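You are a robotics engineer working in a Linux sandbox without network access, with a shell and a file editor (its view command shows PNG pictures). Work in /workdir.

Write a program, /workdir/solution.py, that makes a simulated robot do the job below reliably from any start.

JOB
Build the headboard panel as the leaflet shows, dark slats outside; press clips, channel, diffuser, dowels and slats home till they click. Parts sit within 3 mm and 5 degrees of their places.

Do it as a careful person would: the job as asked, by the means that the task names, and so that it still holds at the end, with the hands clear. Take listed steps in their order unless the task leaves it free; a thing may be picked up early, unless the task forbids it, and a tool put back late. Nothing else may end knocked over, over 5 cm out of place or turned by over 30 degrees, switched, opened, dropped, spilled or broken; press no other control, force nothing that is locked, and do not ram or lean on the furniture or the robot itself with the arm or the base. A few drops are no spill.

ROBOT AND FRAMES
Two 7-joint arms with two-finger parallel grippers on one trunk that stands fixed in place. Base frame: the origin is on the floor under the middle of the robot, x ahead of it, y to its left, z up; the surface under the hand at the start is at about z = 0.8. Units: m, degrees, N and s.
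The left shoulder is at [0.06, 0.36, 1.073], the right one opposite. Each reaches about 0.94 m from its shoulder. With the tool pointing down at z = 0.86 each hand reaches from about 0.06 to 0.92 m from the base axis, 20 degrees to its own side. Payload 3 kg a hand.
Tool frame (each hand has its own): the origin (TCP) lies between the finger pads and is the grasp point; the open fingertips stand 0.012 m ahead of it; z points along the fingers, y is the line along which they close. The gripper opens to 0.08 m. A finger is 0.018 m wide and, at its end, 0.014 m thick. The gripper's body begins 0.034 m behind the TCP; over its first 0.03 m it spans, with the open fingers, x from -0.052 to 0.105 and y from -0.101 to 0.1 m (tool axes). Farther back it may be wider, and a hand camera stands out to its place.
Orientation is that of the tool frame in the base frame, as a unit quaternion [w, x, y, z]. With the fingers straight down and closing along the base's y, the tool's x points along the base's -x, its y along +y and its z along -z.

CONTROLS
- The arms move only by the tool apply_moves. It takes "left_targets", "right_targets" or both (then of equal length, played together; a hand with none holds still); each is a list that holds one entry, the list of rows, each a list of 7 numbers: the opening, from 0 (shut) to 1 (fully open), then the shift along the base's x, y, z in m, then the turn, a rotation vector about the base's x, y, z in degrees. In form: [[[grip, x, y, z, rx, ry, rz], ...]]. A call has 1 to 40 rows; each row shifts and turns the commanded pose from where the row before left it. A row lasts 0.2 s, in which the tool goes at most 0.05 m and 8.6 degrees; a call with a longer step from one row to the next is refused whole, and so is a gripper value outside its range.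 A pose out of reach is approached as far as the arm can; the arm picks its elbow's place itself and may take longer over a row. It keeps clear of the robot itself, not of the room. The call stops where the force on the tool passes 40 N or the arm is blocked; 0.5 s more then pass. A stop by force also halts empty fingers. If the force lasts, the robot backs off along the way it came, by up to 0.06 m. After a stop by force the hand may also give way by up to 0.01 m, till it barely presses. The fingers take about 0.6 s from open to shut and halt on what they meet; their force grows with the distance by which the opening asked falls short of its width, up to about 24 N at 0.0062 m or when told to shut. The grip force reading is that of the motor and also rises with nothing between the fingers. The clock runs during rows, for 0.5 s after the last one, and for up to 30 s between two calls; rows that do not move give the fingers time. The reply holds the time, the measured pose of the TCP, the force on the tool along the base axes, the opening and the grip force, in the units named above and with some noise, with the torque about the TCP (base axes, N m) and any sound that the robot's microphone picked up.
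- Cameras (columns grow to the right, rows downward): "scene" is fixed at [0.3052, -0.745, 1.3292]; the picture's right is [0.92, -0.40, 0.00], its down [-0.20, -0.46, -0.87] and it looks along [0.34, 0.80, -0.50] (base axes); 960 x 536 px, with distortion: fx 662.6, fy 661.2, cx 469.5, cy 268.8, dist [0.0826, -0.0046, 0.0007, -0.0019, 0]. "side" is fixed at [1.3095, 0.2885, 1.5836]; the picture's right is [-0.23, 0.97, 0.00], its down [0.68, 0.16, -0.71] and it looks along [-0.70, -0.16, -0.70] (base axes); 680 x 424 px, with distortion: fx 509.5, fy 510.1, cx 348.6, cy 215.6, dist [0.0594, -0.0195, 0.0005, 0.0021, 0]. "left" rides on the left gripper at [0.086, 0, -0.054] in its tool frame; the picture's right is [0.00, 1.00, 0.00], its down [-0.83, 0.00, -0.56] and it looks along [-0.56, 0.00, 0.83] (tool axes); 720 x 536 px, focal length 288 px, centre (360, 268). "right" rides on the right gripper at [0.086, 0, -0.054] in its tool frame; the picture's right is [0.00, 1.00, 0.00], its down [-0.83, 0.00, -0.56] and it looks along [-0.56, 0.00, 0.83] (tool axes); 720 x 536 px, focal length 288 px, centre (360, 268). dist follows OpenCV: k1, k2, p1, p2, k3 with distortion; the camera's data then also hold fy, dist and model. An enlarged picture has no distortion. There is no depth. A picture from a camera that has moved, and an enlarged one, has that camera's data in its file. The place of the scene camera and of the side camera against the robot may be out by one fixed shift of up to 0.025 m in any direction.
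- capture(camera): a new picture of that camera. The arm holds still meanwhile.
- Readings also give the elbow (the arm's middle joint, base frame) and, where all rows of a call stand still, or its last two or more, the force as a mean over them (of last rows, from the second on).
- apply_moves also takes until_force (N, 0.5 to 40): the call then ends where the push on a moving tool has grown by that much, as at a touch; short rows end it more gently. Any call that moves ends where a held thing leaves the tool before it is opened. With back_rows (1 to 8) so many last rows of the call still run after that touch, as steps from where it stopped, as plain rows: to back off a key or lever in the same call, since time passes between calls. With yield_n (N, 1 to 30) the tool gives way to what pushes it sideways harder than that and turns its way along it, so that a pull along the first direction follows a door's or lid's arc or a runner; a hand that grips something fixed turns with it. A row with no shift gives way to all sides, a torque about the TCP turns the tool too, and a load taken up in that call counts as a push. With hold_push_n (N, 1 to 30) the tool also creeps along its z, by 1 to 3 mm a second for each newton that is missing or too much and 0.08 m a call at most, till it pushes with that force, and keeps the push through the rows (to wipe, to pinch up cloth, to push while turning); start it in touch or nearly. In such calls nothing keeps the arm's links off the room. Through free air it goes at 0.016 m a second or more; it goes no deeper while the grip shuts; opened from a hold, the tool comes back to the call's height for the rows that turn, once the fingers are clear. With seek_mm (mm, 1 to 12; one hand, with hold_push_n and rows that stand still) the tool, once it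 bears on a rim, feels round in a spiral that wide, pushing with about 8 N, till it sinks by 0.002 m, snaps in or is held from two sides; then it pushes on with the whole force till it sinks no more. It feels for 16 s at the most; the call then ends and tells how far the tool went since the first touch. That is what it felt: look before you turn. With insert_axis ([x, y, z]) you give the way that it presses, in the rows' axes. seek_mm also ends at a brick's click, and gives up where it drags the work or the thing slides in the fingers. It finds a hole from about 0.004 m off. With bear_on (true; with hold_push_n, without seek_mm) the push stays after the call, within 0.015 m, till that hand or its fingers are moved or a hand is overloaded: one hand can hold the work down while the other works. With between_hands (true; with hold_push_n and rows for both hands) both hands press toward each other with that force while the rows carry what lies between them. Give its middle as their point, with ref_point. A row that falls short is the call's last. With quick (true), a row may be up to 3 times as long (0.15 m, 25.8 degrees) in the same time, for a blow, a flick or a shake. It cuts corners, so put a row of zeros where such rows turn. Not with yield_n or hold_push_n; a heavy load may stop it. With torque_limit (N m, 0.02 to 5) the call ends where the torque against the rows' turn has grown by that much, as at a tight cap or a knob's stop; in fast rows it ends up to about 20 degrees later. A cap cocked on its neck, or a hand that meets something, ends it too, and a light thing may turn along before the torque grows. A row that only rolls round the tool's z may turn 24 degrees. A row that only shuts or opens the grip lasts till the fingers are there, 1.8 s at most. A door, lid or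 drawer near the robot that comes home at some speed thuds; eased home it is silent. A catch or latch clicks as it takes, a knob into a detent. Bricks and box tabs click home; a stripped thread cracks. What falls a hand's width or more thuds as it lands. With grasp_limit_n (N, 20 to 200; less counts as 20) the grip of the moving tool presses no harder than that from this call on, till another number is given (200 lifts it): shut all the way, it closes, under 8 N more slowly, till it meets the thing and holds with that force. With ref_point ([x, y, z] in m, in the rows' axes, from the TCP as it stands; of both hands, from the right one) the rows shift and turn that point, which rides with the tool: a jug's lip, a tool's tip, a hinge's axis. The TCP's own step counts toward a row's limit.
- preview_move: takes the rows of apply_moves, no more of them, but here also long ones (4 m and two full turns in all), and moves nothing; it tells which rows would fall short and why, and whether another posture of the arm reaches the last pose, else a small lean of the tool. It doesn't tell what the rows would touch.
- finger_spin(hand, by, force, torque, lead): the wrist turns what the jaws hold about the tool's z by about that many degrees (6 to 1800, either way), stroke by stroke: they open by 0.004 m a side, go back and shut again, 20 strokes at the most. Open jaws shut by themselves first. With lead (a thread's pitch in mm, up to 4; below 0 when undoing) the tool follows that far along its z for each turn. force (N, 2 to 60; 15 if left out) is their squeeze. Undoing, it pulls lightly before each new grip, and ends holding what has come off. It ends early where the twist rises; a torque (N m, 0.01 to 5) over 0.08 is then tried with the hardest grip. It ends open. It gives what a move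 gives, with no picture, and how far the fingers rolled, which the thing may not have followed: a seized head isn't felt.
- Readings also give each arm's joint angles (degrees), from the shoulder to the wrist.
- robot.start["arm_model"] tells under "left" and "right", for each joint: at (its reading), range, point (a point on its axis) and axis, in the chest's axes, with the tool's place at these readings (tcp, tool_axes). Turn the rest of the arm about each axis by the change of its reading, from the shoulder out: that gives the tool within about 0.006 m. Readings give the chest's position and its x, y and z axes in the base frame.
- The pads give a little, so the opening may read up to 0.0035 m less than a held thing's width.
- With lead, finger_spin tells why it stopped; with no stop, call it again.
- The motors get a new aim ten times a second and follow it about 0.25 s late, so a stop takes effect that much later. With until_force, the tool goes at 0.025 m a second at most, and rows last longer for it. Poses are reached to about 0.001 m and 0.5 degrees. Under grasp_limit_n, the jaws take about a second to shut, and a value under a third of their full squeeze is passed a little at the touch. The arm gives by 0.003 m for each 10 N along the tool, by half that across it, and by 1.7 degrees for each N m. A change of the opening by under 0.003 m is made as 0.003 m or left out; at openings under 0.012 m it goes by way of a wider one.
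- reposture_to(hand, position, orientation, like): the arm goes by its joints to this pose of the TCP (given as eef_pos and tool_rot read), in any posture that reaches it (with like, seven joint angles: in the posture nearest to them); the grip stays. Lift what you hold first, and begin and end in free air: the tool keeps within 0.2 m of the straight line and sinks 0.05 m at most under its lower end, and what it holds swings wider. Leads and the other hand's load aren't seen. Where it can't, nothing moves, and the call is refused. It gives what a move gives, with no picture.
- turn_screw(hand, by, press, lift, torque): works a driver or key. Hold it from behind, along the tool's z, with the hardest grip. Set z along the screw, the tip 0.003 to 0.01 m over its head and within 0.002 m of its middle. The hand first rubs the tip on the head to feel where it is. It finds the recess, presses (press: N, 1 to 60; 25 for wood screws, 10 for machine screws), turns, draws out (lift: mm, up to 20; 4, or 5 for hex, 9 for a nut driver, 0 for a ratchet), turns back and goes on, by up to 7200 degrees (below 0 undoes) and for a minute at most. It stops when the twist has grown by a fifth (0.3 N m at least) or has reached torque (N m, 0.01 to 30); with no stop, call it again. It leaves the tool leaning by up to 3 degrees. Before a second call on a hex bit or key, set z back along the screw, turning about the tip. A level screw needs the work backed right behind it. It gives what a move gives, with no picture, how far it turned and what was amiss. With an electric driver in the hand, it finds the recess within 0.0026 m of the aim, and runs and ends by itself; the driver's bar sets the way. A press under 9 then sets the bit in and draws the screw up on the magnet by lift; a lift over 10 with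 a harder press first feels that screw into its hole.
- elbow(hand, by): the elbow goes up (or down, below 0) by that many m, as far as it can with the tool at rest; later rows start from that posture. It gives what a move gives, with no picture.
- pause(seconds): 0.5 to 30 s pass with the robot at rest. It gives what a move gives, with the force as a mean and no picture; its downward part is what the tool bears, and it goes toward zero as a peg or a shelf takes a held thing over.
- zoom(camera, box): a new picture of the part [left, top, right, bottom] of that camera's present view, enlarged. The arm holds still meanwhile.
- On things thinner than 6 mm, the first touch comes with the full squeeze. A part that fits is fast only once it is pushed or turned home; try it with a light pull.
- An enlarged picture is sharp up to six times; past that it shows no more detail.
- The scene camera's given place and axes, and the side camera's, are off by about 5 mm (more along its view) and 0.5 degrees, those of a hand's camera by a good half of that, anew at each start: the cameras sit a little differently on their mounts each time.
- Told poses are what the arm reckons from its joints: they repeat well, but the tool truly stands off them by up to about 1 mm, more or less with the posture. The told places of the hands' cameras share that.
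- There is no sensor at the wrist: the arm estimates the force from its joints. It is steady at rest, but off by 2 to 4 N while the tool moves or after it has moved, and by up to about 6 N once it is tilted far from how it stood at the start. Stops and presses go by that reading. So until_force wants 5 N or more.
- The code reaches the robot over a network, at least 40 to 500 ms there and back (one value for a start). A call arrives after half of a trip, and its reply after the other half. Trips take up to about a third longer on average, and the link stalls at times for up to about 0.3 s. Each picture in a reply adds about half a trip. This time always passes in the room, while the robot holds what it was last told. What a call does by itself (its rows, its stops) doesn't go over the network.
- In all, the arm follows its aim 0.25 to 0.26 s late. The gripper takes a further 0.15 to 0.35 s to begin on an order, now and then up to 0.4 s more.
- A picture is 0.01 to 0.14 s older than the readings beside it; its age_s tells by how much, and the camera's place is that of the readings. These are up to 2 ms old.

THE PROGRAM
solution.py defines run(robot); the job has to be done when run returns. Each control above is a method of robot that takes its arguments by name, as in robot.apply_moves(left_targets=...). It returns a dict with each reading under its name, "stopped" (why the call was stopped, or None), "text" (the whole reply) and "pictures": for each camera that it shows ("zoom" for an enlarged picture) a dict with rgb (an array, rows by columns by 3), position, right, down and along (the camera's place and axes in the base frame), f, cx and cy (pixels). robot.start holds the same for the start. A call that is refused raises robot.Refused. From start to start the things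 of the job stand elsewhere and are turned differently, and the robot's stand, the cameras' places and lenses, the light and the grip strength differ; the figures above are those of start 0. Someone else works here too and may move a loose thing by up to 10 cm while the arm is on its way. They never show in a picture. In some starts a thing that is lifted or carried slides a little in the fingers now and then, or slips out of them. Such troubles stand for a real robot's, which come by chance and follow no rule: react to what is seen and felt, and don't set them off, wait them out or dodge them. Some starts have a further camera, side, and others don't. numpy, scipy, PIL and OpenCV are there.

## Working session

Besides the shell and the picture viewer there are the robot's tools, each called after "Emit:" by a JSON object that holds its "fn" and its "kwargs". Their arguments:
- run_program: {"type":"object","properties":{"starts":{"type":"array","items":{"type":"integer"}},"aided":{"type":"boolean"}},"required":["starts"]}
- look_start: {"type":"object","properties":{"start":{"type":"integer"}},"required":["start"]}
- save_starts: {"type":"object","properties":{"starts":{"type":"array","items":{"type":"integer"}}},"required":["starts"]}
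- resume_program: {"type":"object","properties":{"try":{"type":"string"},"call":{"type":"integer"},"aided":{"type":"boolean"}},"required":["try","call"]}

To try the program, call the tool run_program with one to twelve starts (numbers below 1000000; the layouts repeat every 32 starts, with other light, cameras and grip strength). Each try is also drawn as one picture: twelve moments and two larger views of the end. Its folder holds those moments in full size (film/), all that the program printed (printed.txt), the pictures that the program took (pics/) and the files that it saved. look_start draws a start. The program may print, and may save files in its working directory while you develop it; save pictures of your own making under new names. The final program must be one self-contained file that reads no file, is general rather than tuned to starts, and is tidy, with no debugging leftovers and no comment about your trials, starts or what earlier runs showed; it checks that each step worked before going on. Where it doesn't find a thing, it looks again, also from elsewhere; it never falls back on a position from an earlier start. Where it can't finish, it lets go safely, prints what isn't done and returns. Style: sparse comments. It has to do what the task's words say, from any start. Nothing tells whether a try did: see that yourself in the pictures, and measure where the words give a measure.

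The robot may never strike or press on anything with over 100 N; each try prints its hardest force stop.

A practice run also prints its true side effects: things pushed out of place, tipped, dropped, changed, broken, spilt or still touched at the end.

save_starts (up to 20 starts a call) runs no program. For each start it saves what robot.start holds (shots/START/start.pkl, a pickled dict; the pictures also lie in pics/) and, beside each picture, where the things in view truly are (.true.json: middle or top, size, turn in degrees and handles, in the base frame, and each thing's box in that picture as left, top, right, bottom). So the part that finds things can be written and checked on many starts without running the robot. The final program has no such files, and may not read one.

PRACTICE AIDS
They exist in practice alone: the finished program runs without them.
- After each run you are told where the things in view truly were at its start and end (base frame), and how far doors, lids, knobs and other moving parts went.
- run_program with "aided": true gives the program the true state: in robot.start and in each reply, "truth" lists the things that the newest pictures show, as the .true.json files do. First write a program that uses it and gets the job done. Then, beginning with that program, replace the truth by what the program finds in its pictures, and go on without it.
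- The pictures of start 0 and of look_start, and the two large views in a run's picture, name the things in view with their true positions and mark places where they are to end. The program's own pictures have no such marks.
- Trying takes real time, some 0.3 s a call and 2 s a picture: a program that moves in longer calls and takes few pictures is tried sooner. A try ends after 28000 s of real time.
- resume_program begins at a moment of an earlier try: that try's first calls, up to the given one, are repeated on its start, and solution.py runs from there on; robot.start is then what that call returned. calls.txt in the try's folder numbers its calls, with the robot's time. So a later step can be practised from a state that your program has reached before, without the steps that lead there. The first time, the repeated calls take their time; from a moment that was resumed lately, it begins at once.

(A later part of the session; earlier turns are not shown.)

```bash
cd /workdir; cat src/g_plan.py
```

```text
# In mm: depths of grip, the grip's place along the part, and the heights over its home at which it is
# still free and at which it has surely entered.
Fitting = namedtuple("Fitting", "bites offset free entered clicks")
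FITTINGS = {RAIL: Fitting((15, 11, 7), 0, 16, 12, False),
            CLIP: Fitting((12, 9), 0, 5, 2.5, True),
            CHANNEL: Fitting((11, 8, 5.5), 15, 18, 8, True),
            BAR: Fitting((5,), 15, 4, 1.8, False),
            DIFFUSER: Fitting((8, 5.5), 15, 6, 2.5, True),
            DOWEL: Fitting((12,), 0, 12, 8.5, True),
            PALE: Fitting((11, 8, 5.5), 0, 22, 16, True),
            DARK: Fitting((11, 8, 5.5), 0, 22, 16, True)}
STEPS = [(RAIL, [Pose(MM * vec(x, 0, 11), rz(90)) for x in (108, -108)]),
         (CLIP, [Pose(MM * vec(x, 0, 8)) for x in (55, -55)]),
         (CHANNEL, [Pose(11.5 * MM * UP)]),
         (BAR, [Pose(10 * MM * UP)]),
         (DIFFUSER, [Pose(22.5 * MM * UP)]),
         (DOWEL, [Pose(ring + 3 * MM * UP, ry(90)) for ring in RINGS]),
         (PALE, [Pose(MM * vec(0, y, 9)) for y in (-52, 52)]),
         (DARK, [Pose(MM * vec(0, y, 9)) for y in (-104, 104)])]
FIXTURES = fixtures()
KEEP_OUT = [Thing(Shape("tools", (300, 700, 70)), Pose(MM * vec(330, -500, 8))),
            Thing(Shape("leaflet", (100, 540, 300)), Pose(MM * vec(305, 110, 78), ry(30)))]
BRINK = Thing(Shape("brink", (200, 2400, 200)), Pose(MM * vec(-280, 0, 0)))
CLEARANCE, RIM, HANDS_APART = 42.5 * MM, 19 * MM, 0.12
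FINGER = MM * np.array([(x, y, z) for x in np.linspace(-9, 9, 7) for y, z in (
    *((y, 12.4) for y in np.linspace(0, 14.2, 6)), *lattice((0, 7, 14.2), (8.5, 4.5, 0.5)),
    (9, -5.6), (18, -5.6), (23, -9.6), (28, -13.6), (36, -21))])
GRIPPER_BODY = MM * np.r_[lattice((-52, 0, 40), (-101, -50, 0, 50, 101), (-34,)), lattice((80, 105), (-25, 25), (-44,))]
DOWEL_ALONG = Pose((TIP + 3 * MM) * UP, ry(-90))

# Width: what the pads hold, if known; span: what they have to pass; ready: the part can be fitted from this grip.
Grip = namedtuple("Grip", "tool width span liking ready opening margin", defaults=(0.0, 0.0))


def room(points, obstacles):
    """Least distance from the obstacles for each set of points."""
    middle = points.reshape(-1, 3).mean(0)
    radius = np.linalg.norm(points - middle, axis=-1).max() + 0.01
    gaps = [t.distance(points).min(-1) for t in obstacles if t.distance(middle) < radius]
    return np.min(gaps + [np.full(points.shape[:-2], 0.01)], 0)


def fingers(opening):
    return np.stack([(FINGER + [0, opening / 2, 0]) * [1, side, 1] for side in (-1, 1)])


def leeway(points, obstacles):
    """Room beside the points; the surface under them may be nearer."""
    below, beside = room(points, obstacles), room(points + 4 * MM * UP, obstacles)
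    return np.where(below > 0.6 * MM, np.minimum(beside, below + 2.5 * MM), -1.0)


def block(size, step):
    """Points that fill a box of this size."""
    return lattice(*(np.linspace(-s / 2, s / 2, int(s / step) + 2) for s in size))


def frame(x, y):
    y = unit(y - x * (x @ y))
    return np.c_[x, y, np.cross(x, y)]


def level_frame(axis):
    """A frame with x along the axis and y level."""
    return frame(axis, np.cross(UP, axis) + [0, 1e-6, 0])


def stands(thing):
    return thing.shape.rod and abs(thing.pose.R[2, 0]) > 0.85


def tilt_of(tool):
    return np.degrees(np.arcsin(tool.R[2, 0]))


def levelling_tilt(shape, held):
    """The tool's tilt at which the held part is level, or a dowel upright."""
    if shape.long:
        return np.degrees(np.arctan(held.R[2, 0] / held.R[0, 0]))
    x, _, z = held.R[:, 0] if shape.rod else -held.R[:, 2]
    angle = np.degrees(np.arctan2(-x, z))
    if not shape.rod:
        return angle
    if abs(held.R[1, 0]) > 0.7:
        return 0.0
    return wrap(angle, 180) if abs(wrap(angle, 180)) < 30 else wrap(angle - 90, 180)


def bar_grips(thing):
    """Grips across a long part; one that is the wrong way up is best held toward an end, to be passed on."""
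    shape, fitting = thing.shape, FITTINGS[thing.shape]
    pose, size = as_it_lies(shape, thing.pose)
    upright, width = thing.pose.R[2, 2] > 0.85, size[1] if pose.R[2, 2] > 0.85 else None
    bites = fitting.bites if upright else min(size[2] / MM - 1.5, 17) * vec(1, 0.7, 0.45)
    for R, dislike in ((pose.R, 0), (level_frame(pose.R[:, 0]), 1))[:1 + (abs(pose.R[2, 1]) > 0.1)]:
        span = abs(R[:, 1] @ pose.R) @ size
        for flip, (k, bite), offset, tilt in product((0, 180), enumerate(bites), steps(60, 15), (0, -15)[:1 + (shape is RAIL)]):
            local = Pose(vec(-offset * MM, 0, size[2] / 2 + TIP - bite * MM), ry(tilt) @ DOWN)
            awkward = abs(offset - fitting.offset) / 20 if upright or not width else (60 - offset) / 30 + 4 * (offset < 45)
            yield Grip(Pose(pose.p, R @ rz(flip)) @ local, width, span, tilt / 12 - dislike - k - awkward,
                       upright and abs(offset) <= (60 if shape is RAIL else 30))


def clip_grips(thing):
    pose = thing.pose
    axis = 1 if abs(pose.R[2, 1]) < 0.7 else 0
    for sign, level, tilt, depth in product((1, -1), (True, False), (None, 0, -15, 15), (4, 1.5, -1)):
        y = sign * unit(pose.R[:, axis] * [1, 1, 0 if level else 1])
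        z = -pose.R[:, 2] if tilt is None else turn(tilt * y) @ -UP
        R = np.roll(frame(y, z), 1, 1)
        tool = Pose(pose.p - R[:, 2] * (TIP - depth * MM), R)
        if R[2, 2] > -0.8 or tilt_of(tool) < -20 or abs(y[2]) > 0.35:
            continue
        lean = levelling_tilt(CLIP, tool.inv() @ pose)
        ready = axis == 1 and abs(lean) < 5 and depth > 0
        left = abs(lean - np.clip(lean, -20, 33))
        yield Grip(tool, CLIP.size[axis], abs(y @ pose.R) @ CLIP.size, depth / 2 - 2 - left / 8 - abs(lean) / 20, ready)


def dowel_grips(thing):
    p, axis = thing.pose.p, thing.pose.R[:, 0]
    if stands(thing):
        for roll in range(0, 360, 30):
            R = level_frame(-axis * np.sign(axis[2])) @ rx(roll)
            yield Grip(Pose(p, R) @ DOWEL_ALONG.inv(), 10 * MM, 10 * MM, 3, True)
        return
    for sign, share in product((1, -1), (1, 0.5, 0)[:1 if abs(axis[2]) < 0.05 else 3]):
        base = Pose(p, level_frame(sign * unit(axis * [1, 1, share])))
        aligned = (1 - share) * abs(axis[2]) < 0.06
        for offset, depth, swivel in product((12, 14, 10, 16.5, 18.5, 5, 0), (3.5, 2), steps(15, 7.5)):
            tool = base @ Pose(vec(-offset * MM, 0, TIP - depth * MM - (1 - share) * sign * axis[2] * offset * MM), rz(swivel) @ DOWN)
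            span = 10 * MM / np.cos(np.radians(swivel)) + 18 * MM * abs(np.tan(np.radians(swivel)))
            if offset + abs(swivel) / 4 <= 18.5:
                yield Grip(tool, 10 * MM, span, depth - 3.5 - ((offset - 12) / 5) ** 2 * (1 if offset > 12 else 0.4) - (swivel / 12) ** 2,
                           aligned and 10 <= offset <= 14)
        for offset, depth, swivel in product((0, 3, -3, 5.5, -5.5, 7, -7), (3.5, 1.5, -1), steps(8, 4)):
            tool = base @ Pose([0, 0, 0], rz(90 + swivel)) @ Pose(vec(offset * MM, 0, TIP - depth * MM), DOWN)
            if aligned and abs(offset) + abs(swivel) / 3 < 8.5:
                yield Grip(tool, None, (30 + abs(swivel) / 10) * MM, min(depth / 2, 3 * depth) - 2 - abs(offset) / 4 - (swivel / 8) ** 2, False)


def all_grips(thing):
    maker = {DOWEL: dowel_grips, CLIP: clip_grips}.get(thing.shape, bar_grips)
    return [g for g in maker(thing) if -22 < tilt_of(g.tool) < 35]


def with_headroom(grips, obstacles):
    """The grips that leave the gripper's body room, leaned about the fingertips where need be."""
    kept = []
    for angle in (0, 8, -8, 15, -15):
        if grips:
            pivot = vec(-9 * MM * np.sign(angle), 0, TIP)
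            lean = Pose(pivot, ry(angle)) @ Pose(-pivot)
            clear = room(np.array([g.tool @ lean @ GRIPPER_BODY for g in grips]), obstacles) > 4 * MM
            kept += [g._replace(tool=g.tool @ lean, liking=g.liking - abs(angle) / 5, ready=g.ready and not angle)
                     for g in compress(grips, clear)]
            grips = list(compress(grips, ~clear))
    return [g for g in kept if -22 < tilt_of(g.tool) < 35]


def free_grips(thing, obstacles, scoop=False):
    """The ways to take the thing that leave the fingers room; scooping ones may take a neighbour of its kind along."""
    grips = [g._replace(ready=False, width=None) if scoop else g for g in with_headroom(all_grips(thing), obstacles)]
    if not grips:
        return []
    gaps = MM * vec(5, 3.5, 2.2, 1.3, 0.6, 12, 16, 20, 24)[:9 if scoop else 4]
    points = np.array([[g.tool @ fingers(g.span + 2 * gap) for gap in gaps] for g in grips])
    margins = np.minimum(leeway(points, obstacles), gaps[:, None])
    if scoop:
        margins = np.minimum(margins, leeway(points[:, 4], [t for t in obstacles if t.shape is not thing.shape])[:, None] + 0.5 * MM)
    free = []
    for grip, margin in zip(grips, margins):
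        near_gap, far_gap = gaps[margin.argmax(0)]
        least = margin.max(0).min()
        if least > (0.2 if scoop else 1) * MM and grip.span + near_gap + far_gap < 0.078:
            free.append(grip._replace(tool=grip.tool @ Pose([0, (far_gap - near_gap) / 2, 0]), margin=least,
                                      opening=grip.span + near_gap + far_gap, liking=grip.liking + 2 * min(least / MM, 3.5)))
    return gentle(thing, free, obstacles) if free and thing.shape.rod and not scoop else free


def gentle(dowel, grips, obstacles):
    """The grips that shut without swinging the dowel into anything or setting another one rolling."""
    core = np.outer(steps(0.5, 0.125), DOWEL.size * [1, 0, 0])
    swung = np.array([g.tool @ squared(DOWEL, g.tool.inv() @ dowel.pose) @ core for g in grips])
    shut = np.array([g.tool @ fingers((g.width or g.span) - 4 * MM) for g in grips])
    fine = room(shut, [t for t in obstacles if t.shape.rod]).min(1) > 0.8 * MM
    for t in obstacles:
        fine &= t.distance(swung).min(1) > min(t.distance(dowel.pose @ core).min() - 0.5 * MM, 6.5 * MM)
    return list(compress(grips, fine))


def touches(thing):
    """Tool poses that rest the shut fingertips on top of the thing, with how far each is off its middle."""
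    shape, yaw = thing.shape, thing.pose.yaw
    skin = thing.pose @ np.concatenate([middle + block(2 * half, 2 * MM) for middle, half in zip(shape.middles, shape.halves)])
    skin = skin[thing.distance(skin) < 0.3 * MM]
    for quarter, along, across in product(range(0, 360, 90), steps(0.3, 0.15), steps(18, 3) * MM):
        tool = downward(thing.pose.p + rz(yaw) @ vec(along * max(shape.size[0], 0.05), across, 0), yaw + quarter)
        under = abs(tool.inv() @ skin)[:, :2]
        top, inner_top = (skin[(under < MM * (vec(9, 14) - inset)).all(1), 2].max(initial=0) for inset in (0, 2.9))
        if inner_top > max(top - 0.7 * MM, thing.pose.p[2]):
            yield abs(along) + abs(across) / 0.03, Pose([*tool.p[:2], top + TIP], tool.R)


def slides(thing, obstacles):
    """Level shifts that take the thing along a free way."""
    skin = thing.pose @ block(thing.shape.size, 5 * MM) + 3 * MM * UP
    least = min(room(skin, obstacles), MM) - MM
    for angle in range(0, 360, 30):
        way = rz(thing.pose.yaw + angle)[:, 0] * MM
        free = 5 * np.cumprod(room(skin + np.arange(5, 95, 5)[:, None, None] * way, obstacles) > least).sum()
        yield from (length * way for length in (15, 25, 40, 60, 90) if length <= free)


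def freedom(thing, obstacles):
    """How easily the fingers get round the thing, from 0 to 3."""
    free = leeway(np.array([g.tool @ fingers(g.span + 6 * MM) for g in all_grips(thing)]), obstacles) > 2 * MM
    return free.mean() + free.all(1).mean() + free.all(1).any()


def squared(shape, held):
    """The part's pose in the hand once the pads have centred it and turned it square."""
    if shape.rod:
        axis = held.R[:, 0]
        if abs(axis[1]) > 0.8:
            return Pose(held.p * [1, 0, 1], rz(90))
        sign = np.sign(axis[2] if abs(axis[2]) > 0.7 else axis[0])
        return Pose(held.p * [1, 0, 1], frame(unit(sign * axis * [1, 0, 1]), vec(0, 1, 0)))
    axis = held.R[:, abs(held.R[1]).argmax()]
    swing = np.cross(axis * np.sign(axis[1]), [0, 1, 0])
    R = turn(unit(swing) * np.degrees(np.arcsin(np.linalg.norm(swing)))) @ held.R
    return Pose(held.p * [1, 0, 1], R)


def ways_home(hand, shape, held, homes, obstacles):
    """The homes that the hand can bring the held part to, each with the part's and the tool's pose there."""
    turns = [rx(a) for a in range(0, 360, 45)] if shape.rod else [rz(0), rz(180)]
    ways = []
    for home, R in product(homes, turns):
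        part = home @ Pose([0, 0, 0], R)
        tool = hand.board @ part @ held.inv()
        if hand.reaches(tool, 0.706) and -20 < tilt_of(tool) < 30:
            if shape is BAR or room(tool @ fingers(shape.size[1] + 5 * MM), obstacles).min() > 0.5 * MM:
                facing = abs(wrap(hand.yaw_for(tool) + (90 * hand.side if shape is RAIL else 0)))
                ways.append((facing / 90 + 100 * max(hand.stretch(tool) - 0.69, 0), home, part))
    return [way[1:] for way in sorted(ways, key=lambda way: way[0])]
```

```bash
cd /workdir; cat src/h_job.py
```

```text
class Attempt:
    """One part on its way into one home."""

    def __init__(self, hand, home):
        self.hand, self.home, self.snaps, self.seated = hand, home, Hand.snaps, False

    @property
    def felt(self):
        return self.seated or Hand.snaps > self.snaps


class Job:
    def __init__(self, robot):
        self.robot = robot
        self.hands = [Hand(robot, "right"), Hand(robot, "left")]
        self.loose, self.placed, self.letdowns, self.mirages, self.slid, self.misfits = [], [], [], [], [], []
        self.wanted = {RACK: 1, **{shape: len(homes) for shape, homes in STEPS}}
        self.mishaps = (Trouble, robot.Refused, ValueError, ArithmeticError)
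        self.board, self.tried, self.upset, self.stale = Pose([0.6, 0, 0.827]), None, None, False

    def partner(self, hand):
        return self.hands[hand is self.hands[0]]

    def built(self, board):
        return [Thing(t.shape, board @ t.pose) for t in FIXTURES + self.placed]

    def obstacles(self, board):
        return self.built(board) + [Thing(t.shape, board @ t.pose) for t in KEEP_OUT] + self.loose

    def around(self, thing):
        """All else on the bench, as the hand that last saw the thing reckons it."""
        return [t for t in self.obstacles((thing.observer or self).board) if t is not thing]

    def level(self, hand, pose):
        """The tool's height at which the fingers and their load pass over all that is on the bench."""
        hanging = -(hand.load.pose @ hand.load.shape.corners @ pose.R[2]).min() if hand.load else 0.0
        return max([self.board.p[2] + CLEARANCE] + [t.top + 0.01 for t in self.loose]) + max(hanging, TIP + 3 * MM)

    def over(self, hand, pose):
        """The tool's pose drawn back along the fingers to a level where it can move about."""
        return pose.moved(pose.R[:, 2] * max(self.level(hand, pose) - pose.p[2], 0) / pose.R[2, 2])

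    def park(self, hand):
        rest = downward([0.45, self.board.p[1] + hand.side * 0.48, 1.06])
        if hand.pose.R[2, 2] > -0.75:
            hand.repose(downward(hand.aim.p + [0, hand.side * 0.08, 0.02]))
        if not hand.is_at(rest, 5):
            hand.go(self.over(hand, hand.aim), rest)
        if max(abs(hand.joints[2]), abs(hand.joints[4])) > 30:
            hand.repose(rest)

    def prepare(self):
        for hand in self.hands:
            self.park(hand)
        for hand in self.hands:
            for attempt in range(3):
                try:
                    calibrate(hand)
                    break
                except Trouble:
                    if attempt == 2:
                        raise
            self.board = hand.board
            self.park(hand)
        self.survey()

    def survey(self, wide=False):
        """Looks over the whole bench with both hands and lists what lies loose."""
        stations = ((-.085, .02), (.06, .02), (.06, .22), (-.085, .22), (-.085, .42), (.06, .42))
        if wide:
            stations = ((-.12, .1), (.0, .1), (.12, .1), (.12, .32), (.0, .32), (-.12, .32), (-.12, .54), (.0, .54), (.12, .54))
        views = []
        for hand in self.hands:
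            self.park(self.partner(hand))
            hand.set_opening(0 if hand.holds else 0.08)
            own = []
            for x, y in stations:
                hand.go(self.over(hand, hand.aim), hand.within_reach(downward(hand.board @ vec(x, hand.side * y, 0.2))))
                own.append(hand.look())
                if len(own) == 1 and self.placed:
                    self.track_board(hand, own[0], close=False)
            hand.neutral = mat_tone(own, hand.board)
            for view in own:
                view.neutral = hand.neutral
            views += own
            self.park(hand)
        self.loose = find_loose(views, self.board, self.built(self.board), self.wanted, self.loose, self.mirages, self.upset)
        self.stale = False
        log("survey", [(t.shape.name, *np.round(self.board.inv() @ t.pose.p / MM).astype(int).tolist(), round(float(t.worth), 2)) for t in self.loose])  # DEV

    def reachable_homes(self, hand, thing, held, homes):
        """Homes that the part can go to straight from this grip, by way of the other hand for a lying dowel."""
        if thing.shape.rod and abs(held.R[2, 0]) < 0.7:
            hand, held = self.partner(hand), DOWEL_ALONG
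        return [home for home, _ in ways_home(hand, thing.shape, held, homes, self.built(hand.board))]

    def options(self, hand, thing, homes, scoop=False):
        """The best grips on a thing: one for fitting it at once, one for moving it."""
        best = {}
        for grip in sorted(free_grips(thing, self.around(thing), scoop), key=lambda g: -g.liking):
            if not hand.reaches(grip.tool, 0.712):
                continue
            score = grip.liking - 60 * max(hand.stretch(grip.tool) - 0.68, 0) - abs(wrap(hand.yaw_for(grip.tool))) / 200
            score -= 3 * sum(h is hand and np.linalg.norm(t.p - grip.tool.p) < 0.015 and t.R[:, 0] @ grip.tool.R[:, 0] > 0.9
                             for h, t in self.letdowns)
            score -= 3 * max(-hand.side * (grip.tool.p[1] - self.board.p[1]) / 0.3, 0) ** 2
            if score > best.get(False, (-99,))[0]:
                best[False] = (score, grip)
            if grip.ready and score > best.get(True, (-99,))[0]:
                if self.reachable_homes(hand, thing, squared(thing.shape, grip.tool.inv() @ thing.pose), homes):
                    best[True] = (score, grip)
        return [(score + (5 + 5 * thing.moved) * direct, hand, thing, grip, direct) for direct, (score, grip) in best.items()]

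    def choose(self, things, homes, hands=None):
        """The best of all ways to go on, or None."""
        for scoop in (False, True):
            plans = [plan for thing in things for hand in hands or self.hands for plan in self.options(hand, thing, homes, scoop)]
            if plans:
                break
        scarce = [hand for hand in self.hands if things and things[0].shape.rod and len(homes) > len(
            {id(home) for home, _ in ways_home(hand, DOWEL, DOWEL_ALONG, homes, [])})]
        on_board = [t for t in things if FIXTURES[0].covers(self.board.inv() @ t.pose.p)]
        bonus = lambda hand, thing, direct: (4 * (direct and hand in scarce and hand.side < 0) + 10 * (thing.worth > 0.7)
                                             + 8 * (thing in on_board))
        return max(plans, key=lambda plan: plan[0] + bonus(plan[1], plan[2], plan[4]), default=None)

    def inspect(self, hand, thing, tool):
        """Takes two close pictures and fits the thing and its neighbours to them."""
        shape = thing.shape
        upright = self.over(hand, downward(tool.p, hand.yaw_for(tool)))
        aside = upright.R[:, 1] * np.sign(upright.R[:, 1] @ (hand.shoulder - upright.p))
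        first = upright.moved(0.045 * aside - 0.03 * upright.R[:, 0] + UP * (0.09 if shape.long else 0.035))
        self.park(self.partner(hand))
        if hand.width < 0.05:
            hand.set_opening(0.07)
        views = []
        for station in (first, upright):
            hand.go(self.over(hand, hand.aim), hand.within_reach(station))
            views.append(hand.look(thing.pose @ shape.corners, 0.03 if thing.moved else 0.022))
        others = near([t for t in self.built(hand.board) + self.loose if t is not thing], thing.pose, shape.size[0] / 2 + 0.03)
        before = thing.pose
        thing.pose, thing.worth = refine_close(shape, thing.pose, views, others)
        thing.observer = hand
        if thing.moved and shape.long and shape is not BAR and before.R[2, 2] < 0.7 and before.R[:, 2] @ thing.pose.R[:, 2] < -0.7:
            thing.pose = thing.pose @ OVERTURN
        log("inspect", hand.name, shape.name, show(self.board.inv() @ thing.pose), "moved %.1f worth %.2f last %.2f" % (np.linalg.norm(before.p - thing.pose.p) / MM, thing.worth, merit(shape, thing.pose, views[1:], others, 0.6 * MM)))  # DEV
        in_view = in_sight(views[1], thing.pose @ block(0.6 * shape.size, 5 * MM), others).mean() > 0.5
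        gone = in_view and merit(shape, thing.pose, views[1:], others, 0.6 * MM) < 0.65 * thing.worth
        if gone or thing.worth < (0.6 if shape.long else 0.53) or is_jig(shape, thing.pose, others) and thing.worth < 0.75:
            self.letdowns.append((hand, tool))
            self.mirages.append(Thing(shape, before))
            raise Trouble("the %s is not where it was" % shape.name)
        for other in self.loose:
            if other is not thing and other.distance(tool.p) < 0.035:
                slack = (1.5, 1.5, 1.5, 0.01, 4, 4) if other.shape.rod else (1, 1.5, 1.5, 3, 0.5, 0.5)
                other.pose = fit_pose(other.shape, other.pose, views, (2, 1), slack, [thing])[0]

    def ways_to_slide(self, thing):
        """Slides of the thing or of a neighbour, each with what it is worth."""
        obstacles = self.around(thing)
        before, outline = freedom(thing, obstacles), thing.pose @ block(thing.shape.size, 5 * MM)
        for mover in [thing] + [t for t in obstacles if t in self.loose and t.shape is not RACK and t.distance(outline).min() < 0.018]:
            rest = [t for t in obstacles + [thing] if t is not mover]
            for shift in slides(mover, rest + [Thing(BRINK.shape, self.board @ BRINK.pose)]):
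                moved, way = Thing(mover.shape, mover.pose.moved(shift)), unit(shift)
                after = freedom(moved, rest) if mover is thing else freedom(thing, [t for t in rest if t is not thing] + [moved])
                fall = floor_under(mover.pose, rest) - floor_under(moved.pose, rest)
                rolling = mover.shape.rod * (1 - abs(way @ mover.pose.R[:, 0]))
                repeats = sum(np.linalg.norm(p - mover.pose.p) < 0.012 and w @ way > 0.8 for p, w in self.slid)
                yield after - before - 4 * abs(shift @ way - 0.03) - 25 * fall - 0.5 * rolling - repeats, mover, shift

    def choose_slide(self, things):
        """The best slide that a hand can make: its worth, the hand, what it moves, the tool's first pose and the shift."""
        best, holds = (-2.5, None, None, None, None), {}
        for worth, mover, shift in sorted((way for t in things for way in self.ways_to_slide(t)), key=lambda way: -way[0]):
            if worth < best[0]:
                break
            obstacles = self.around(mover)
            clear = lambda tool, path: (leeway(tool @ fingers(0).reshape(-1, 3) + path[:, None], obstacles).min() > 1.2 * MM
                                        and room(tool @ GRIPPER_BODY + path[:, None], obstacles).min() > 4 * MM)
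            if mover not in holds:
                holds[mover] = [(off, tool) for off, tool in touches(mover) if clear(tool, np.zeros((1, 3)))]
            for (off, tool), hand in product(holds[mover], self.hands):
                score = worth - off - abs(wrap(tool.yaw - 180)) / 900 - max(hand.stretch(tool) - 0.55, 0)
                if score > best[0] and hand.reaches(tool, 0.71) and hand.reaches(tool.moved(shift), 0.71):
                    if clear(tool, np.linspace(0, 1, 12)[:, None] * shift):
                        best = (score, hand, mover, tool, shift)
        return best

    def slide(self, hand, thing, tool, shift):
        """Drags a thing along with the shut fingertips on its top."""
        log("slide", hand.name, thing.shape.name, show(self.board.inv() @ thing.pose), "by", shift @ self.board.R / MM, "at", thing.pose.inv() @ tool.p / MM)  # DEV
        self.slid.append((thing.pose.p, unit(shift)))
        self.letdowns = [(h, t) for h, t in self.letdowns if thing.distance(t.p) > 0.04]
        self.park(self.partner(hand))
        hand.grip, self.stale = 0.0, True
        hand.go(self.over(hand, hand.aim), self.over(hand, tool))
        hover, pressed = tool.moved(UP * 2 * MM), tool.moved(-UP * 2.5 * MM)
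        if hand.creep(hover):
            hand.settle(hover, 0.6)
            hand.play(hand.rows_to(hand.aim, pressed, 1.5 * MM) + hand.still(2))
            if hand.pose.p[2] < pressed.p[2] + 0.7 * MM:
                self.mirages.append(thing)
            else:
                hand.feel(hand.aim.moved(shift), 4 * MM, 14)
            log("   slid", (hand.pose.p - tool.p) / MM, hand.force)  # DEV
        hand.go(self.over(hand, hand.aim), step=0.015)

    def pick(self, hand, thing, grip):
        """Grips and lifts the thing; returns its pose in the hand."""
        tool, shape = grip.tool, thing.shape
        self.letdowns.append((hand, tool))
        hand.grip = grip.opening / 0.08
        hand.go(self.over(hand, tool))
        if grip.margin < 3 * MM:
            entry = tool.moved(-tool.R[:, 2] * (0.02 if shape.long else 0.014))
            if hand.creep(entry):
                hand.settle(entry, 0.35)
        if not hand.creep(tool):
            raise Trouble("something is in the way of the fingers at the " + shape.name)
        hand.settle(tool, 0.7)
        hand.set_opening(0)
        log("picked", hand.name, shape.name, "width %.1f of %.1f" % (hand.width / MM, (grip.width or 0) / MM), "off", (hand.pose.p - tool.p) / MM)  # DEV
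        if not hand.holds or grip.width and not -4 * MM < hand.width - grip.width < 2.5 * MM:
            hand.set_opening(grip.opening)
            raise Trouble("the grip on the %s is not right" % shape.name)
        held = squared(shape, hand.pose.inv() @ thing.pose)
        if shape.rod and abs(held.R[1, 0]) > 0.8 and hand.width < 22 * MM:
            held = Pose(held.p)
        self.loose.remove(thing)
        self.stale |= not grip.width and any(t.shape is shape and t.distance(thing.pose.p) < 0.012 for t in self.loose)
        hand.load = Thing(shape, held)
        if not hand.creep(hand.aim.moved((-tool.R[:, 2] if stands(thing) else UP) * 0.016), 9):
            hand.set_opening(grip.opening)
            raise Trouble("the %s does not come along" % shape.name)
        self.carry(hand, Pose(self.over(hand, hand.aim).p * UP + hand.aim.p * [1, 1, 0], hand.aim.R), step=0.025)
        self.letdowns.pop()

    def carry(self, hand, *goals, step=0.04):
        hand.go(*goals, step=step)
        if not hand.holds:
            raise Trouble("the %s has slipped out" % hand.load.shape.name)

    def check_load(self, hand, view=None):
        """Measures how the part sits in the fingers."""
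        load = hand.load
        view = view or hand.look(hand.pose @ load.pose @ load.shape.corners, 0.012)
        before = load.pose  # DEV
        load.pose, load.worth = refine_held(load.shape, load.pose, view)
        log("held", hand.name, load.shape.name, before.p / MM, "->", load.pose.p / MM, "turn", rotvec(load.pose.R @ before.R.T), "worth %.2f" % load.worth)  # DEV
        if load.worth < (0.58 if load.shape.long else 0.5):
            raise Trouble("the %s is not seen well in the hand" % load.shape.name)

    def useful_holds(self, thing, homes):
        """Hands and tool poses, in the thing's frame, from which it can be fitted."""
        tools = [thing.pose.inv() @ grip.tool for grip in all_grips(thing) if grip.ready and grip.liking > -3.9]
< truncated lines 257-394 >
...step=0.03)
        self.park(giver)
        self.carry(taker, Pose(taker.aim.p, wait.R))
        return taker

    def track_board(self, hand, view, close=True):
        """Follows the board, which has play in its jig and may slide with the mat; tells whether it was seen."""
        load = [Thing(hand.load.shape, view.tool @ hand.load.pose)] if hand.load else []
        guess = hand.board
        for far in (False, True):
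            if far:
                turns = [Pose(guess.p, rz(angle) @ guess.R) for angle in steps(9, 1.5)]
                guess = scan(RING_EDGES, turns, MM * lattice(steps(90, 2), steps(90, 2), (0,)), [view], 1.3 * MM, load)[0]
            others = self.built(guess)[len(FIXTURES):] + load
            board = scan(RING_EDGES, [guess], MM * lattice(steps(3, 0.75), steps(3, 0.75), (0,)), [view], 0.4 * MM, others)[0]
            board, quality = fit_pose(RING_EDGES, board, [view], (0.9, 0.6), (2, 2, 0.7, 0.1, 0.1, 0.5 + far), others)
            log("board", hand.name, "FAR" * far, (board.p - hand.board.p) / MM, "yaw %.2f q %.2f" % (board.yaw, quality))  # DEV
            if quality > 0.44 + 0.06 * far:
                board, partner = Pose(board.p, rz(board.yaw)), self.partner(hand)
                if far:
                    partner.board = self.board = board @ hand.board.inv() @ partner.board
                if far or close:
                    hand.board = board
                return True
        return False

    def beside(self, hand, tool, height, side=1):
        """A pose near this one from which the camera sees past the fingers and their load."""
        aside = side * tool.R[:, 1] * np.sign(tool.R[:, 1] @ (self.board.p - tool.p + 0.05 * (hand.shoulder - tool.p)))
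        return hand.within_reach(tool.moved(0.04 * aside + UP * (self.level(hand, tool) + height - tool.p[2])))

    def install(self, hand, homes):
        """Puts the load into one of the homes; tells whether it did, else the part has to be gripped anew."""
        load, fitting = hand.load, FITTINGS[hand.load.shape]
        home = None
        for attempt in range(4):
            ways = self.ways(hand, [home] if home else homes)
            if not ways:
                return False
            home, part = ways[0]
            self.carry(hand, self.over(hand, hand.aim), self.beside(hand, hand.board @ part @ load.pose.inv(), 0, (-1) ** attempt))
            view = hand.look()
            self.check_load(hand, view if load.shape.long else None)
            before = hand.board
            if not self.track_board(hand, view) or np.linalg.norm(hand.board.p - before.p) > 5 * MM or not self.ways(hand, [home]):
                continue
            goal = hand.board @ part @ load.pose.inv()
            if load.shape is BAR:
                goal.p[2] = hand.board.p[2] + RIM + TIP
            self.tried = Attempt(hand, home)
            if self.insert(hand, goal, fitting):
                return True
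            height = (hand.pose.p[2] - goal.p[2]) / MM
            hand.ease()
            freed = hand.feel(hand.aim.moved(UP * max(fitting.free + 6 - height, 6) * MM), force=9)
            if height > fitting.free + 3:
                raise Trouble("something is in the way of the " + load.shape.name)
            if not freed:
                self.let_go(hand, 0.006)
                return True
        return False

    def ways(self, hand, homes):
        load = hand.load
        ways = ways_home(hand, load.shape, load.pose, homes, self.built(hand.board))
        shared = [home for home, _ in ways_home(self.partner(hand), load.shape, load.pose, homes, [])]
        return sorted(ways, key=lambda way: way[0] in shared) if load.shape.rod else ways

    def insert(self, hand, goal, fitting):
        """Lowers the load into place, presses it home and lets go; tells whether it went in."""
        shape = hand.load.shape
        height = lambda: (hand.pose.p[2] - goal.p[2]) / MM
        inward = unit((hand.shoulder - goal.p) * [1, 1, 0]) * MM
        hover = goal.moved(UP * (fitting.free + 3) * MM + 0.2 * inward)
        self.carry(hand, Pose(hover.p * [1, 1, 0] + UP * hand.aim.p[2], hover.R))
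        if hand.creep(hover):
            hand.settle(hover)
        rel = lambda tag: log("  ", tag, (hand.pose.p - goal.p) / MM, "F", hand.force, "w %.1f" % (hand.width / MM), "snaps", hand.snaps, (hand.stopped or "")[:60])  # DEV
        rel("hover")  # DEV
        hand.feel(hand.aim.moved(-UP * (height() + (-0.5 if shape is BAR else 1.5)) * MM), 2 * MM, 6)
        rel("touch")  # DEV
        if hand.holds and fitting.entered < height() < fitting.free + 3:
            tip = hand.pose.R @ hand.load.pose.p
            hand.push(7, TWIST if shape.rod else CIRCLE, ref_point=tip.tolist())
            rel("dither")  # DEV
        if hand.holds and fitting.entered < height() < fitting.free + 3:
            hand.push(10, seek_mm=3)
            rel("seek")  # DEV
        if not hand.holds:
            raise Trouble("the %s has slipped out" % shape.name)
        if height() > fitting.entered:
            return False
        last, drift = 0, 0.11 if shape.rod else 0.06
        for force in {BAR: (), RAIL: (8,), DOWEL: (13, 18)}.get(shape, (14, 20, 26)):
            if self.tried.felt or height() < -2:
                break
            hand.push(force, np.r_[np.tile([*(inward * drift * (force - last) / 3), 0, 0, 0], (3, 1)), np.zeros((4, 6))])
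            last = force
            rel("push %d" % force)  # DEV
        self.tried.seated = not fitting.clicks and height() < 1.8
        self.let_go(hand, 0.012 if shape is BAR else 0.006)
        return True

    def offset(self, hand, shape, home, side):
        """Looks at a part in its home; returns how far it is off (mm, in the board's axes), or None."""
        place = hand.board @ home.p
        yaw = hand.yaw if abs(wrap(hand.yaw - home.yaw, 180)) < 20 or not shape.long else home.yaw
        hand.grip = max(hand.grip, 0.6)
        hand.go(self.over(hand, hand.aim), self.beside(hand, downward(place, yaw), 0.02, side))
        view = hand.look()
        self.placed.append(Thing(shape, home))
        self.track_board(hand, view)
        self.placed.pop()
        pose, worth = refine_placed(shape, hand.board @ home, view, self.built(hand.board))
        found = hand.board.inv() @ pose
        gaps = np.array([found @ end - home @ end for end in (vec(shape.size[0] / 2, 0, 0) * s for s in (-1, 1))]) / MM
        log("placed", shape.name, "gaps", gaps.ravel(), "worth %.2f" % worth, "felt", self.tried.felt)  # DEV
        return abs(gaps).max(0) if worth > (0.6 if shape.long else 0.5) else None

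    def press(self, hand, shape, home, step):
        """Presses on the part's middle with shut fingertips, ever harder till it clicks; returns how high (mm) it stays."""
        point = home.p * [1, 1, 0] + vec(0, 0.05 * hand.side * (shape is RAIL), Thing(shape, home).top + TIP)
        tool = hand.board @ downward(point, -90 * hand.side if shape is RAIL else 0)
        hand.grip = 0.0
        hand.go(self.over(hand, hand.aim), self.over(hand, tool))
        hand.feel(tool.moved(-UP * 2 * MM), force=6)
        row, clicks = [0, *(step * (0.15 * hand.inward - UP)), 0, 0, 0], FITTINGS[shape].clicks
        lowest = hand.pose.p[2]
        for _ in range(int(9 * MM / step) + 1 if clicks else 1):
            free = hand.play([row] * 3 + hand.still(1))
            lowest = min(lowest, hand.pose.p[2])
            log("   top", (hand.pose.p - tool.p) / MM, hand.force, hand.snaps, (hand.stopped or "")[:70])  # DEV
            if not free or self.tried.felt:
                break
        hand.go(self.over(hand, tool), step=0.015)
        return (lowest - tool.p[2]) / MM

    def secure(self, shape, homes):
        """Makes sure that the part just tried is home, pressing it again if need be, and ticks that home off."""
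        tried, hand, home, clicks = self.tried, self.tried.hand, self.tried.home, FITTINGS[shape].clicks
        if hand.stretch(downward(hand.board @ home.p)) > 0.706:
            hand = self.partner(hand)
        self.park(self.partner(hand))
        proud = 0.0
        for step in (1.5 * MM, 3 * MM, 5 * MM, None):
            gaps = self.offset(hand, shape, home, 1)
            if gaps is None or gaps[:2].max() > 2.8:
                gaps = self.offset(hand, shape, home, -1)
            if gaps is None and tried.felt:
                break
            astray = gaps is None or gaps[:2].max() > 2.8
            down = not astray and gaps[2] <= 2.2 and (tried.felt or proud <= 2.2)
            if down and (tried.felt or not clicks):
                break
            if down and step is None and not shape.long:
                print("One %s is in its place and was pressed hard, but no click was heard." % shape.name)
            elif astray or step is None or shape is BAR:
                self.tried = None
                self.misfits += [home] * (shape.long and clicks and not tried.felt) * (1 if astray else 2)
                raise Trouble("the %s does not %s" % (shape.name, "click" if down else "sit in its place"))
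            else:
                proud = self.press(hand, shape, home, step)
        self.placed.append(Thing(shape, home))
        self.wanted[shape] -= 1
        self.tried = None
        homes.remove(home)

    def advance(self, shape, homes):
        """Fits one part, or at least brings one to a better place."""
        things = [t for t in self.loose if t.shape is shape]
        for thing, home in product(things, homes):
            pose = self.board.inv() @ thing.pose
            if self.misfits.count(home) > 1 and np.linalg.norm((pose.p - home.p)[:2]) < 0.012 and pose.R[2, 2] > 0.85:
                # Top and bottom look alike, but the part clicks only the right way up.
                thing.pose, thing.moved, self.misfits = thing.pose @ OVERTURN, True, []
            elif is_over(pose, home, shape):
                self.tried = Attempt(min(self.hands, key=lambda h: h.stretch(downward(thing.pose.p))), home)
                self.loose.remove(thing)
                return
        plan = self.choose(things, homes)
        if plan is None or sum(plan[2].distance(tool.p) < 0.02 for _, tool in self.letdowns) > 1:
            worth, hand, thing, tool, shift = self.choose_slide([plan[2]] if plan else things)
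            if hand and (plan is None or worth > -0.6):
                return self.slide(hand, thing, tool, shift) if thing.observer is hand else self.inspect(hand, thing, tool)
        if plan is None:
            raise Trouble("no %s is found that can be gripped" % shape.name)
        promise, hand, thing, grip, _ = plan
        self.inspect(hand, thing, grip.tool)
        plan = self.choose([thing], homes, [hand])
        if plan is None or plan[0] < promise - 4:
            return
        _, _, _, grip, direct = plan
        log("plan", hand.name, shape.name, "direct" if direct else "move", "score %.1f margin %.1f opening %.1f" % (plan[0], grip.margin / MM, grip.opening / MM), show(self.board.inv() @ grip.tool @ Pose([0, 0, 0], DOWN)))  # DEV
        self.pick(hand, thing, grip)
        if direct and shape.rod and not stands(thing):
            direct = self.hand_over(hand)
            hand = self.partner(hand) if direct else hand
        while shape.long and grip.width and hand.load.pose.R[2, 2] > -0.7 and hand.load.pose.p[0] < -38 * MM:
            hand = self.roll_over(hand)
        if not (direct and self.install(hand, homes)):
            self.set_down(hand, homes)

    def recover(self, homes):
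        """Empties both hands and draws them back."""
        for hand in sorted(self.hands, key=lambda h: h.holds):
            for _ in range(3):
                try:
                    hand.wait()
                    hand.aim = hand.pose
                    if hand.pose.R[2, 2] > -0.75:
                        hand.go(hand.aim.moved(-hand.aim.R[:, 2] * 0.05), step=0.02)
                        hand.repose(downward(hand.aim.p + [0, hand.side * 0.05, 0]))
                    if hand.holds and hand.load:
                        self.set_down(hand, homes)
                    hand.load = None
                    hand.go(self.over(hand, hand.aim), step=0.015)
                    self.park(hand)
                    break
                except self.mishaps:
                    log("recover:", traceback.format_exc(0))  # DEV
                    continue

    def complete(self, shape, homes):
        """Fills the homes; after a setback it looks everything over again."""
        effort, setbacks, self.letdowns = 0, 0, []
        while homes:
            count = len(homes)
            try:
                if self.tried:
                    self.secure(shape, homes)
                elif self.stale:
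                    self.survey(wide=setbacks > 1 and (setbacks % 2 or not any(t.shape is shape for t in self.loose)))
                else:
                    self.advance(shape, homes)
            except self.mishaps as trouble:
                log("TROUBLE", trouble, "" if isinstance(trouble, Trouble) else traceback.format_exc())  # DEV
                give_up()  # DEV
                print("Setback: %s." % trouble)
                self.stale, self.upset, setbacks = True, shape, setbacks + 1
                if setbacks > 8:
                    raise
                self.recover(homes)
            effort, setbacks = (effort + 1, setbacks) if len(homes) == count else (0, 0)
            if effort > 40:
                raise Trouble("the %s cannot be brought home" % shape.name)


def can_pass(held):
    return -17 * MM < held.p[0] < -8.5 * MM and 3 * MM < held.p[2] < 12 * MM and abs(held.R[2, 0]) < 0.12


def is_over(pose, home, shape):
    """Whether the part has entered this home."""
    gap = (pose.p - home.p) / MM
    return (np.linalg.norm(gap[:2]) < 2.5 and gap[2] < FITTINGS[shape].entered and abs(pose.R[:, 0] @ home.R[:, 0]) > 0.995
            and (shape.rod or pose.R[2, 2] > 0.9))


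OVERTURN = Pose([0, 0, 0], rx(180))
FINGERTIPS = Shape("fingertips", (18, 38, 23))
TWIST = np.outer((8, 8, -8, -8, -8, -8, 8, 8, 0), (0, 0, 0, 0, 0, 1))
CIRCLE = np.pad(np.diff(np.r_[[[0, 0, 0]], circle(8)[0], [[1, 0, 0], [0, 0, 0]]], axis=0) * 0.9 * MM, ((0, 0), (0, 3)))


def run(robot):
    robot = Spy(robot)  # DEV
    job = Job(robot)
    try:
        if not restore(job):  # DEV
          job.prepare()  # DEV2
        for shape, homes in STEPS:
            homes = [h for h in homes if not any(np.allclose(t.pose.p, h.p) for t in job.placed)]  # DEV
            if homes:  # DEV
              job.complete(shape, list(homes))  # DEV2
        for hand in job.hands:
            job.park(hand)
        print("The panel is assembled.")
    except job.mishaps as trouble:
        job.recover([])
        missing = ", ".join("%d x %s" % (job.wanted[shape], shape.name) for shape, _ in STEPS if job.wanted[shape])
        print("Stopped, because %s. Not fitted: %s." % (trouble, missing))
```

```bash
cd /workdir; sed -n 255,400p src/h_job.py
```

```text
        """Hands and tool poses, in the thing's frame, from which it can be fitted."""
        tools = [thing.pose.inv() @ grip.tool for grip in all_grips(thing) if grip.ready and grip.liking > -3.9]
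        return [(hand, tool) for hand, tool in product(self.hands, tools)
                if self.reachable_homes(hand, thing, squared(thing.shape, tool.inv()), homes)]

    def spots(self, hand):
        """Tool and part poses for setting the load down on something flat, near and roomy ones first."""
        shape, held = hand.load.shape, hand.load.pose
        tilt = np.clip(levelling_tilt(shape, held), -20, 33)
        obstacles, spots = self.obstacles(hand.board), []
        for yaw in (0, 90, -90, 180):
            R = hand.board.R @ downward(UP, yaw, tilt).R
            extent = abs(hand.board.R.T @ R @ held.R) @ shape.size / 2
            lift = max(MM - extent[2] - ((fingers(hand.width) - held.p) @ R[2]).min(), 0)
            places = lattice(steps(0.12, 0.015), steps(0.42, 0.015))
            edge = abs(places) + extent[:2]
            on_board = (edge < vec(0.118, 0.126) - (0.015 if not shape.long else -0.002)).all(1)
            on_mat = (edge < (0.135, 0.41)).all(1) & (abs(places[:, 1]) - extent[1] > 0.15)
            off_holes = np.linalg.norm(places[:, None] - RINGS[:, :2], axis=-1).min(1) > 0.02
            middles = hand.board @ np.c_[places, extent[2] + MAT * on_mat][on_mat | on_board & off_holes]
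            cores = middles[:, None] + np.outer(np.linspace(-0.5, 0.5, 13), R @ held.R[:, 0]) * shape.size[0]
            clear = np.min([np.where(t.top > middles[:, 2] - extent[2] + MM, t.distance(cores).min(1), 1) for t in obstacles], 0)
            for middle, gap in zip(middles, clear - shape.size[1] / 2):
                part = Pose(middle, R @ held.R)
                tool = part.moved(UP * lift) @ held.inv()
                if gap > 2 * MM and hand.reaches(tool):
                    spots.append((np.linalg.norm(tool.p - hand.pose.p) + abs(yaw) / 3000 + 10 * max(0.028 - gap, 0), tool, part))
        return [spot[1:] for spot in sorted(spots, key=lambda spot: spot[0])]

    def resting_place(self, hand, homes):
        """A tool pose that sets the load down where it can be gripped for fitting, and the thing as it will lie."""
        shape, obstacles = hand.load.shape, self.obstacles(hand.board)
        hull = block(shape.size, 5 * MM)
        found, holds = [], None
        for tool, part in self.spots(hand):
            lying = Thing(shape, part if shape is not CLIP else Pose(part.p, rz(tool.yaw)))
            lying.observer = hand
            holds = self.useful_holds(lying, homes) if holds is None else holds
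            takers = {h for h, grip in holds if h.reaches(lying.pose @ grip, 0.695)}
            points = np.r_[part @ hull + 3 * MM * UP, (tool @ fingers(hand.width + 0.012)).reshape(-1, 3) + 1.5 * MM * UP]
            if (takers or not found) and min(leeway(points, obstacles), room(tool @ GRIPPER_BODY, obstacles)) > 3 * MM:
                scores = [plan[0] for h in takers for plan in self.options(h, lying, homes) if plan[4]]
                found.append((max(scores, default=-99) - len(found) / 10, tool, lying))
                if not holds or found[-1][0] > 9.5 or len(found) > 15:
                    break
        if found:
            return max(found, key=lambda spot: spot[0])[1:]
        tool = Pose([*self.board.p[:2] + (0, hand.side * 0.07), self.board.p[2] + TIP], hand.aim.R)
        return tool, Thing(shape, tool @ hand.load.pose)

    def set_down(self, hand, homes):
        tool, thing = self.resting_place(hand, homes)
        log("set down", hand.name, thing.shape.name, show(self.board.inv() @ thing.pose), "tilt %.0f" % tilt_of(tool))  # DEV
        self.carry(hand, self.over(hand, hand.aim), tool.moved(UP * (self.over(hand, tool).p[2] - tool.p[2])))
        if hand.creep(tool.moved(UP * 6 * MM)):
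            hand.feel(tool.moved(-UP * 1.5 * MM), 1.5 * MM, 5)
        self.let_go(hand, 0.012)
        self.loose.append(thing)
        self.tried, thing.moved = None, True

    def let_go(self, hand, extra):
        """Opens the fingers and draws them back; where they drag something along, they open farther."""
        hand.load, clear = None, self.over(hand, hand.aim)
        for _ in range(3):
            hand.set_opening(hand.width + extra)
            hand.ease()
            if hand.feel(clear, 5 * MM, 6):
                break
            log("   drag", hand.force, hand.stopped)  # DEV
        hand.go(clear, step=0.02)

    def hand_over(self, giver):
        """Passes a dowel that lies across one hand's fingers on, so that it points along the other's."""
        taker, side = self.partner(giver), giver.side
        meeting = vec(self.board.p[0], self.board.p[1] / 2, self.board.p[2] + 0.085)
        offer = downward(meeting, -90 * side, -45)
        offer = offer.moved(-offer.R @ giver.load.pose.p)
        approach = offer.moved(vec(0, side * 0.03, 0.04))
        self.carry(giver, downward(approach.p))
        giver.repose(approach, leaning=True)
        self.carry(giver, offer)
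        self.check_load(giver)
        if not can_pass(giver.load.pose):
            giver.repose(downward(approach.p))
            return False
        dowel = taker.board @ giver.board.inv() @ giver.pose @ giver.load.pose
        R = downward(meeting, 90 * side, -45).R
        back = Pose(dowel.p - R[:, 2] * 0.095, R)
        taker.grip = 0.3
        taker.go(downward(back.p - [0, side * 0.05, 0]))
        taker.repose(back, leaning=True)
        taker.go(Pose(dowel.p - R[:, 2] * 0.038, R), step=0.02)
        view = taker.look(dowel @ DOWEL.corners, 0.015)
        seen, quality = fit_pose(DOWEL, dowel, [view], (2, 1, 0.5), (1, 1, 1, 0.01, 1, 1), [Thing(FINGERTIPS, giver.pose @ Pose(UP * MM))])
        log("offer", (seen.p - dowel.p) @ R / MM, "q %.2f" % quality)  # DEV
        if quality < 0.5:
            raise Trouble("the dowel is not seen in the other hand")
        goal = Pose(seen.p - R[:, 2] * (TIP + max(3 * MM, 13.5 * MM + giver.load.pose.p[0])), R)
        if not taker.creep(goal):
            raise Trouble("the hands are in each other's way")
        taker.settle(goal, 0.4)
        taker.set_opening(0)
        if not taker.holds:
            raise Trouble("the dowel was not taken over")
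        taker.load, giver.load = Thing(DOWEL, squared(DOWEL, taker.pose.inv() @ seen)), None
        giver.set_opening(0.024)
        giver.go(giver.aim.moved(-giver.aim.R[:, 2] * 0.06), step=0.03)
        self.park(giver)
        self.carry(taker, taker.aim.moved(UP * 0.03))
        taker.repose(downward(taker.aim.p))
        return True

    def roll_over(self, giver):
        """Passes a long part to the other hand, which takes it by its other faces and so turns it a quarter round."""
        taker, load, side = self.partner(giver), giver.load, giver.side
        meeting = vec(min(self.board.p[0], 0.56), self.board.p[1] / 2, self.board.p[2] + 0.115)
        offer, wait = (downward(meeting + [0, s * y, 0], -90 * s) for s, y in ((side, HANDS_APART / 2), (-side, 0.2)))
        self.carry(giver, self.over(giver, giver.aim), offer)
        self.check_load(giver)
        lean = max((45, -45), key=lambda angle: (ry(angle) @ offer.R @ load.pose.R)[2, 2])
        self.carry(giver, Pose(offer.p, ry(lean) @ offer.R))
        part = taker.board @ giver.board.inv() @ giver.pose @ load.pose
        R = np.round((ry(-lean) @ wait.R).T @ part.R)
        _, width, height = abs(R) @ load.shape.size
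        held = Pose([-HANDS_APART - load.pose.p[0], 0, TIP + height / 2 - min(height - 2.5 * MM, 15 * MM)], R)
        goal = part @ held.inv()
        back = goal.moved(-goal.R[:, 2] * 0.05)
        taker.grip = (width + 0.016) / 0.08
        taker.go(Pose(wait.p + UP * 0.04, wait.R), back.moved([0, -side * 0.06, 0]), back)
        if not taker.creep(goal):
            raise Trouble("the hands are in each other's way")
        taker.set_opening(0)
        log("roll", giver.name, lean, "width %.1f of %.1f" % (taker.width / MM, width / MM), "off", (taker.pose.p - goal.p) @ goal.R / MM, "F", taker.force)  # DEV
        if not -4 * MM < taker.width - width < 2.5 * MM:
            taker.set_opening(0.08)
            raise Trouble("the %s was not taken over" % load.shape.name)
        taker.load, giver.load = Thing(load.shape, held), None
        giver.set_opening(giver.width + 0.016)
        back = giver.aim.moved(-giver.aim.R[:, 2] * 0.05)
        giver.go(back, back.moved([0, side * 0.08, 0]), Pose(offer.p + [0, side * 0.14, 0.04], offer.R), step=0.03)
        self.park(giver)
        self.carry(taker, Pose(taker.aim.p, wait.R))
        return taker

    def track_board(self, hand, view, close=True):
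        """Follows the board, which has play in its jig and may slide with the mat; tells whether it was seen."""
```

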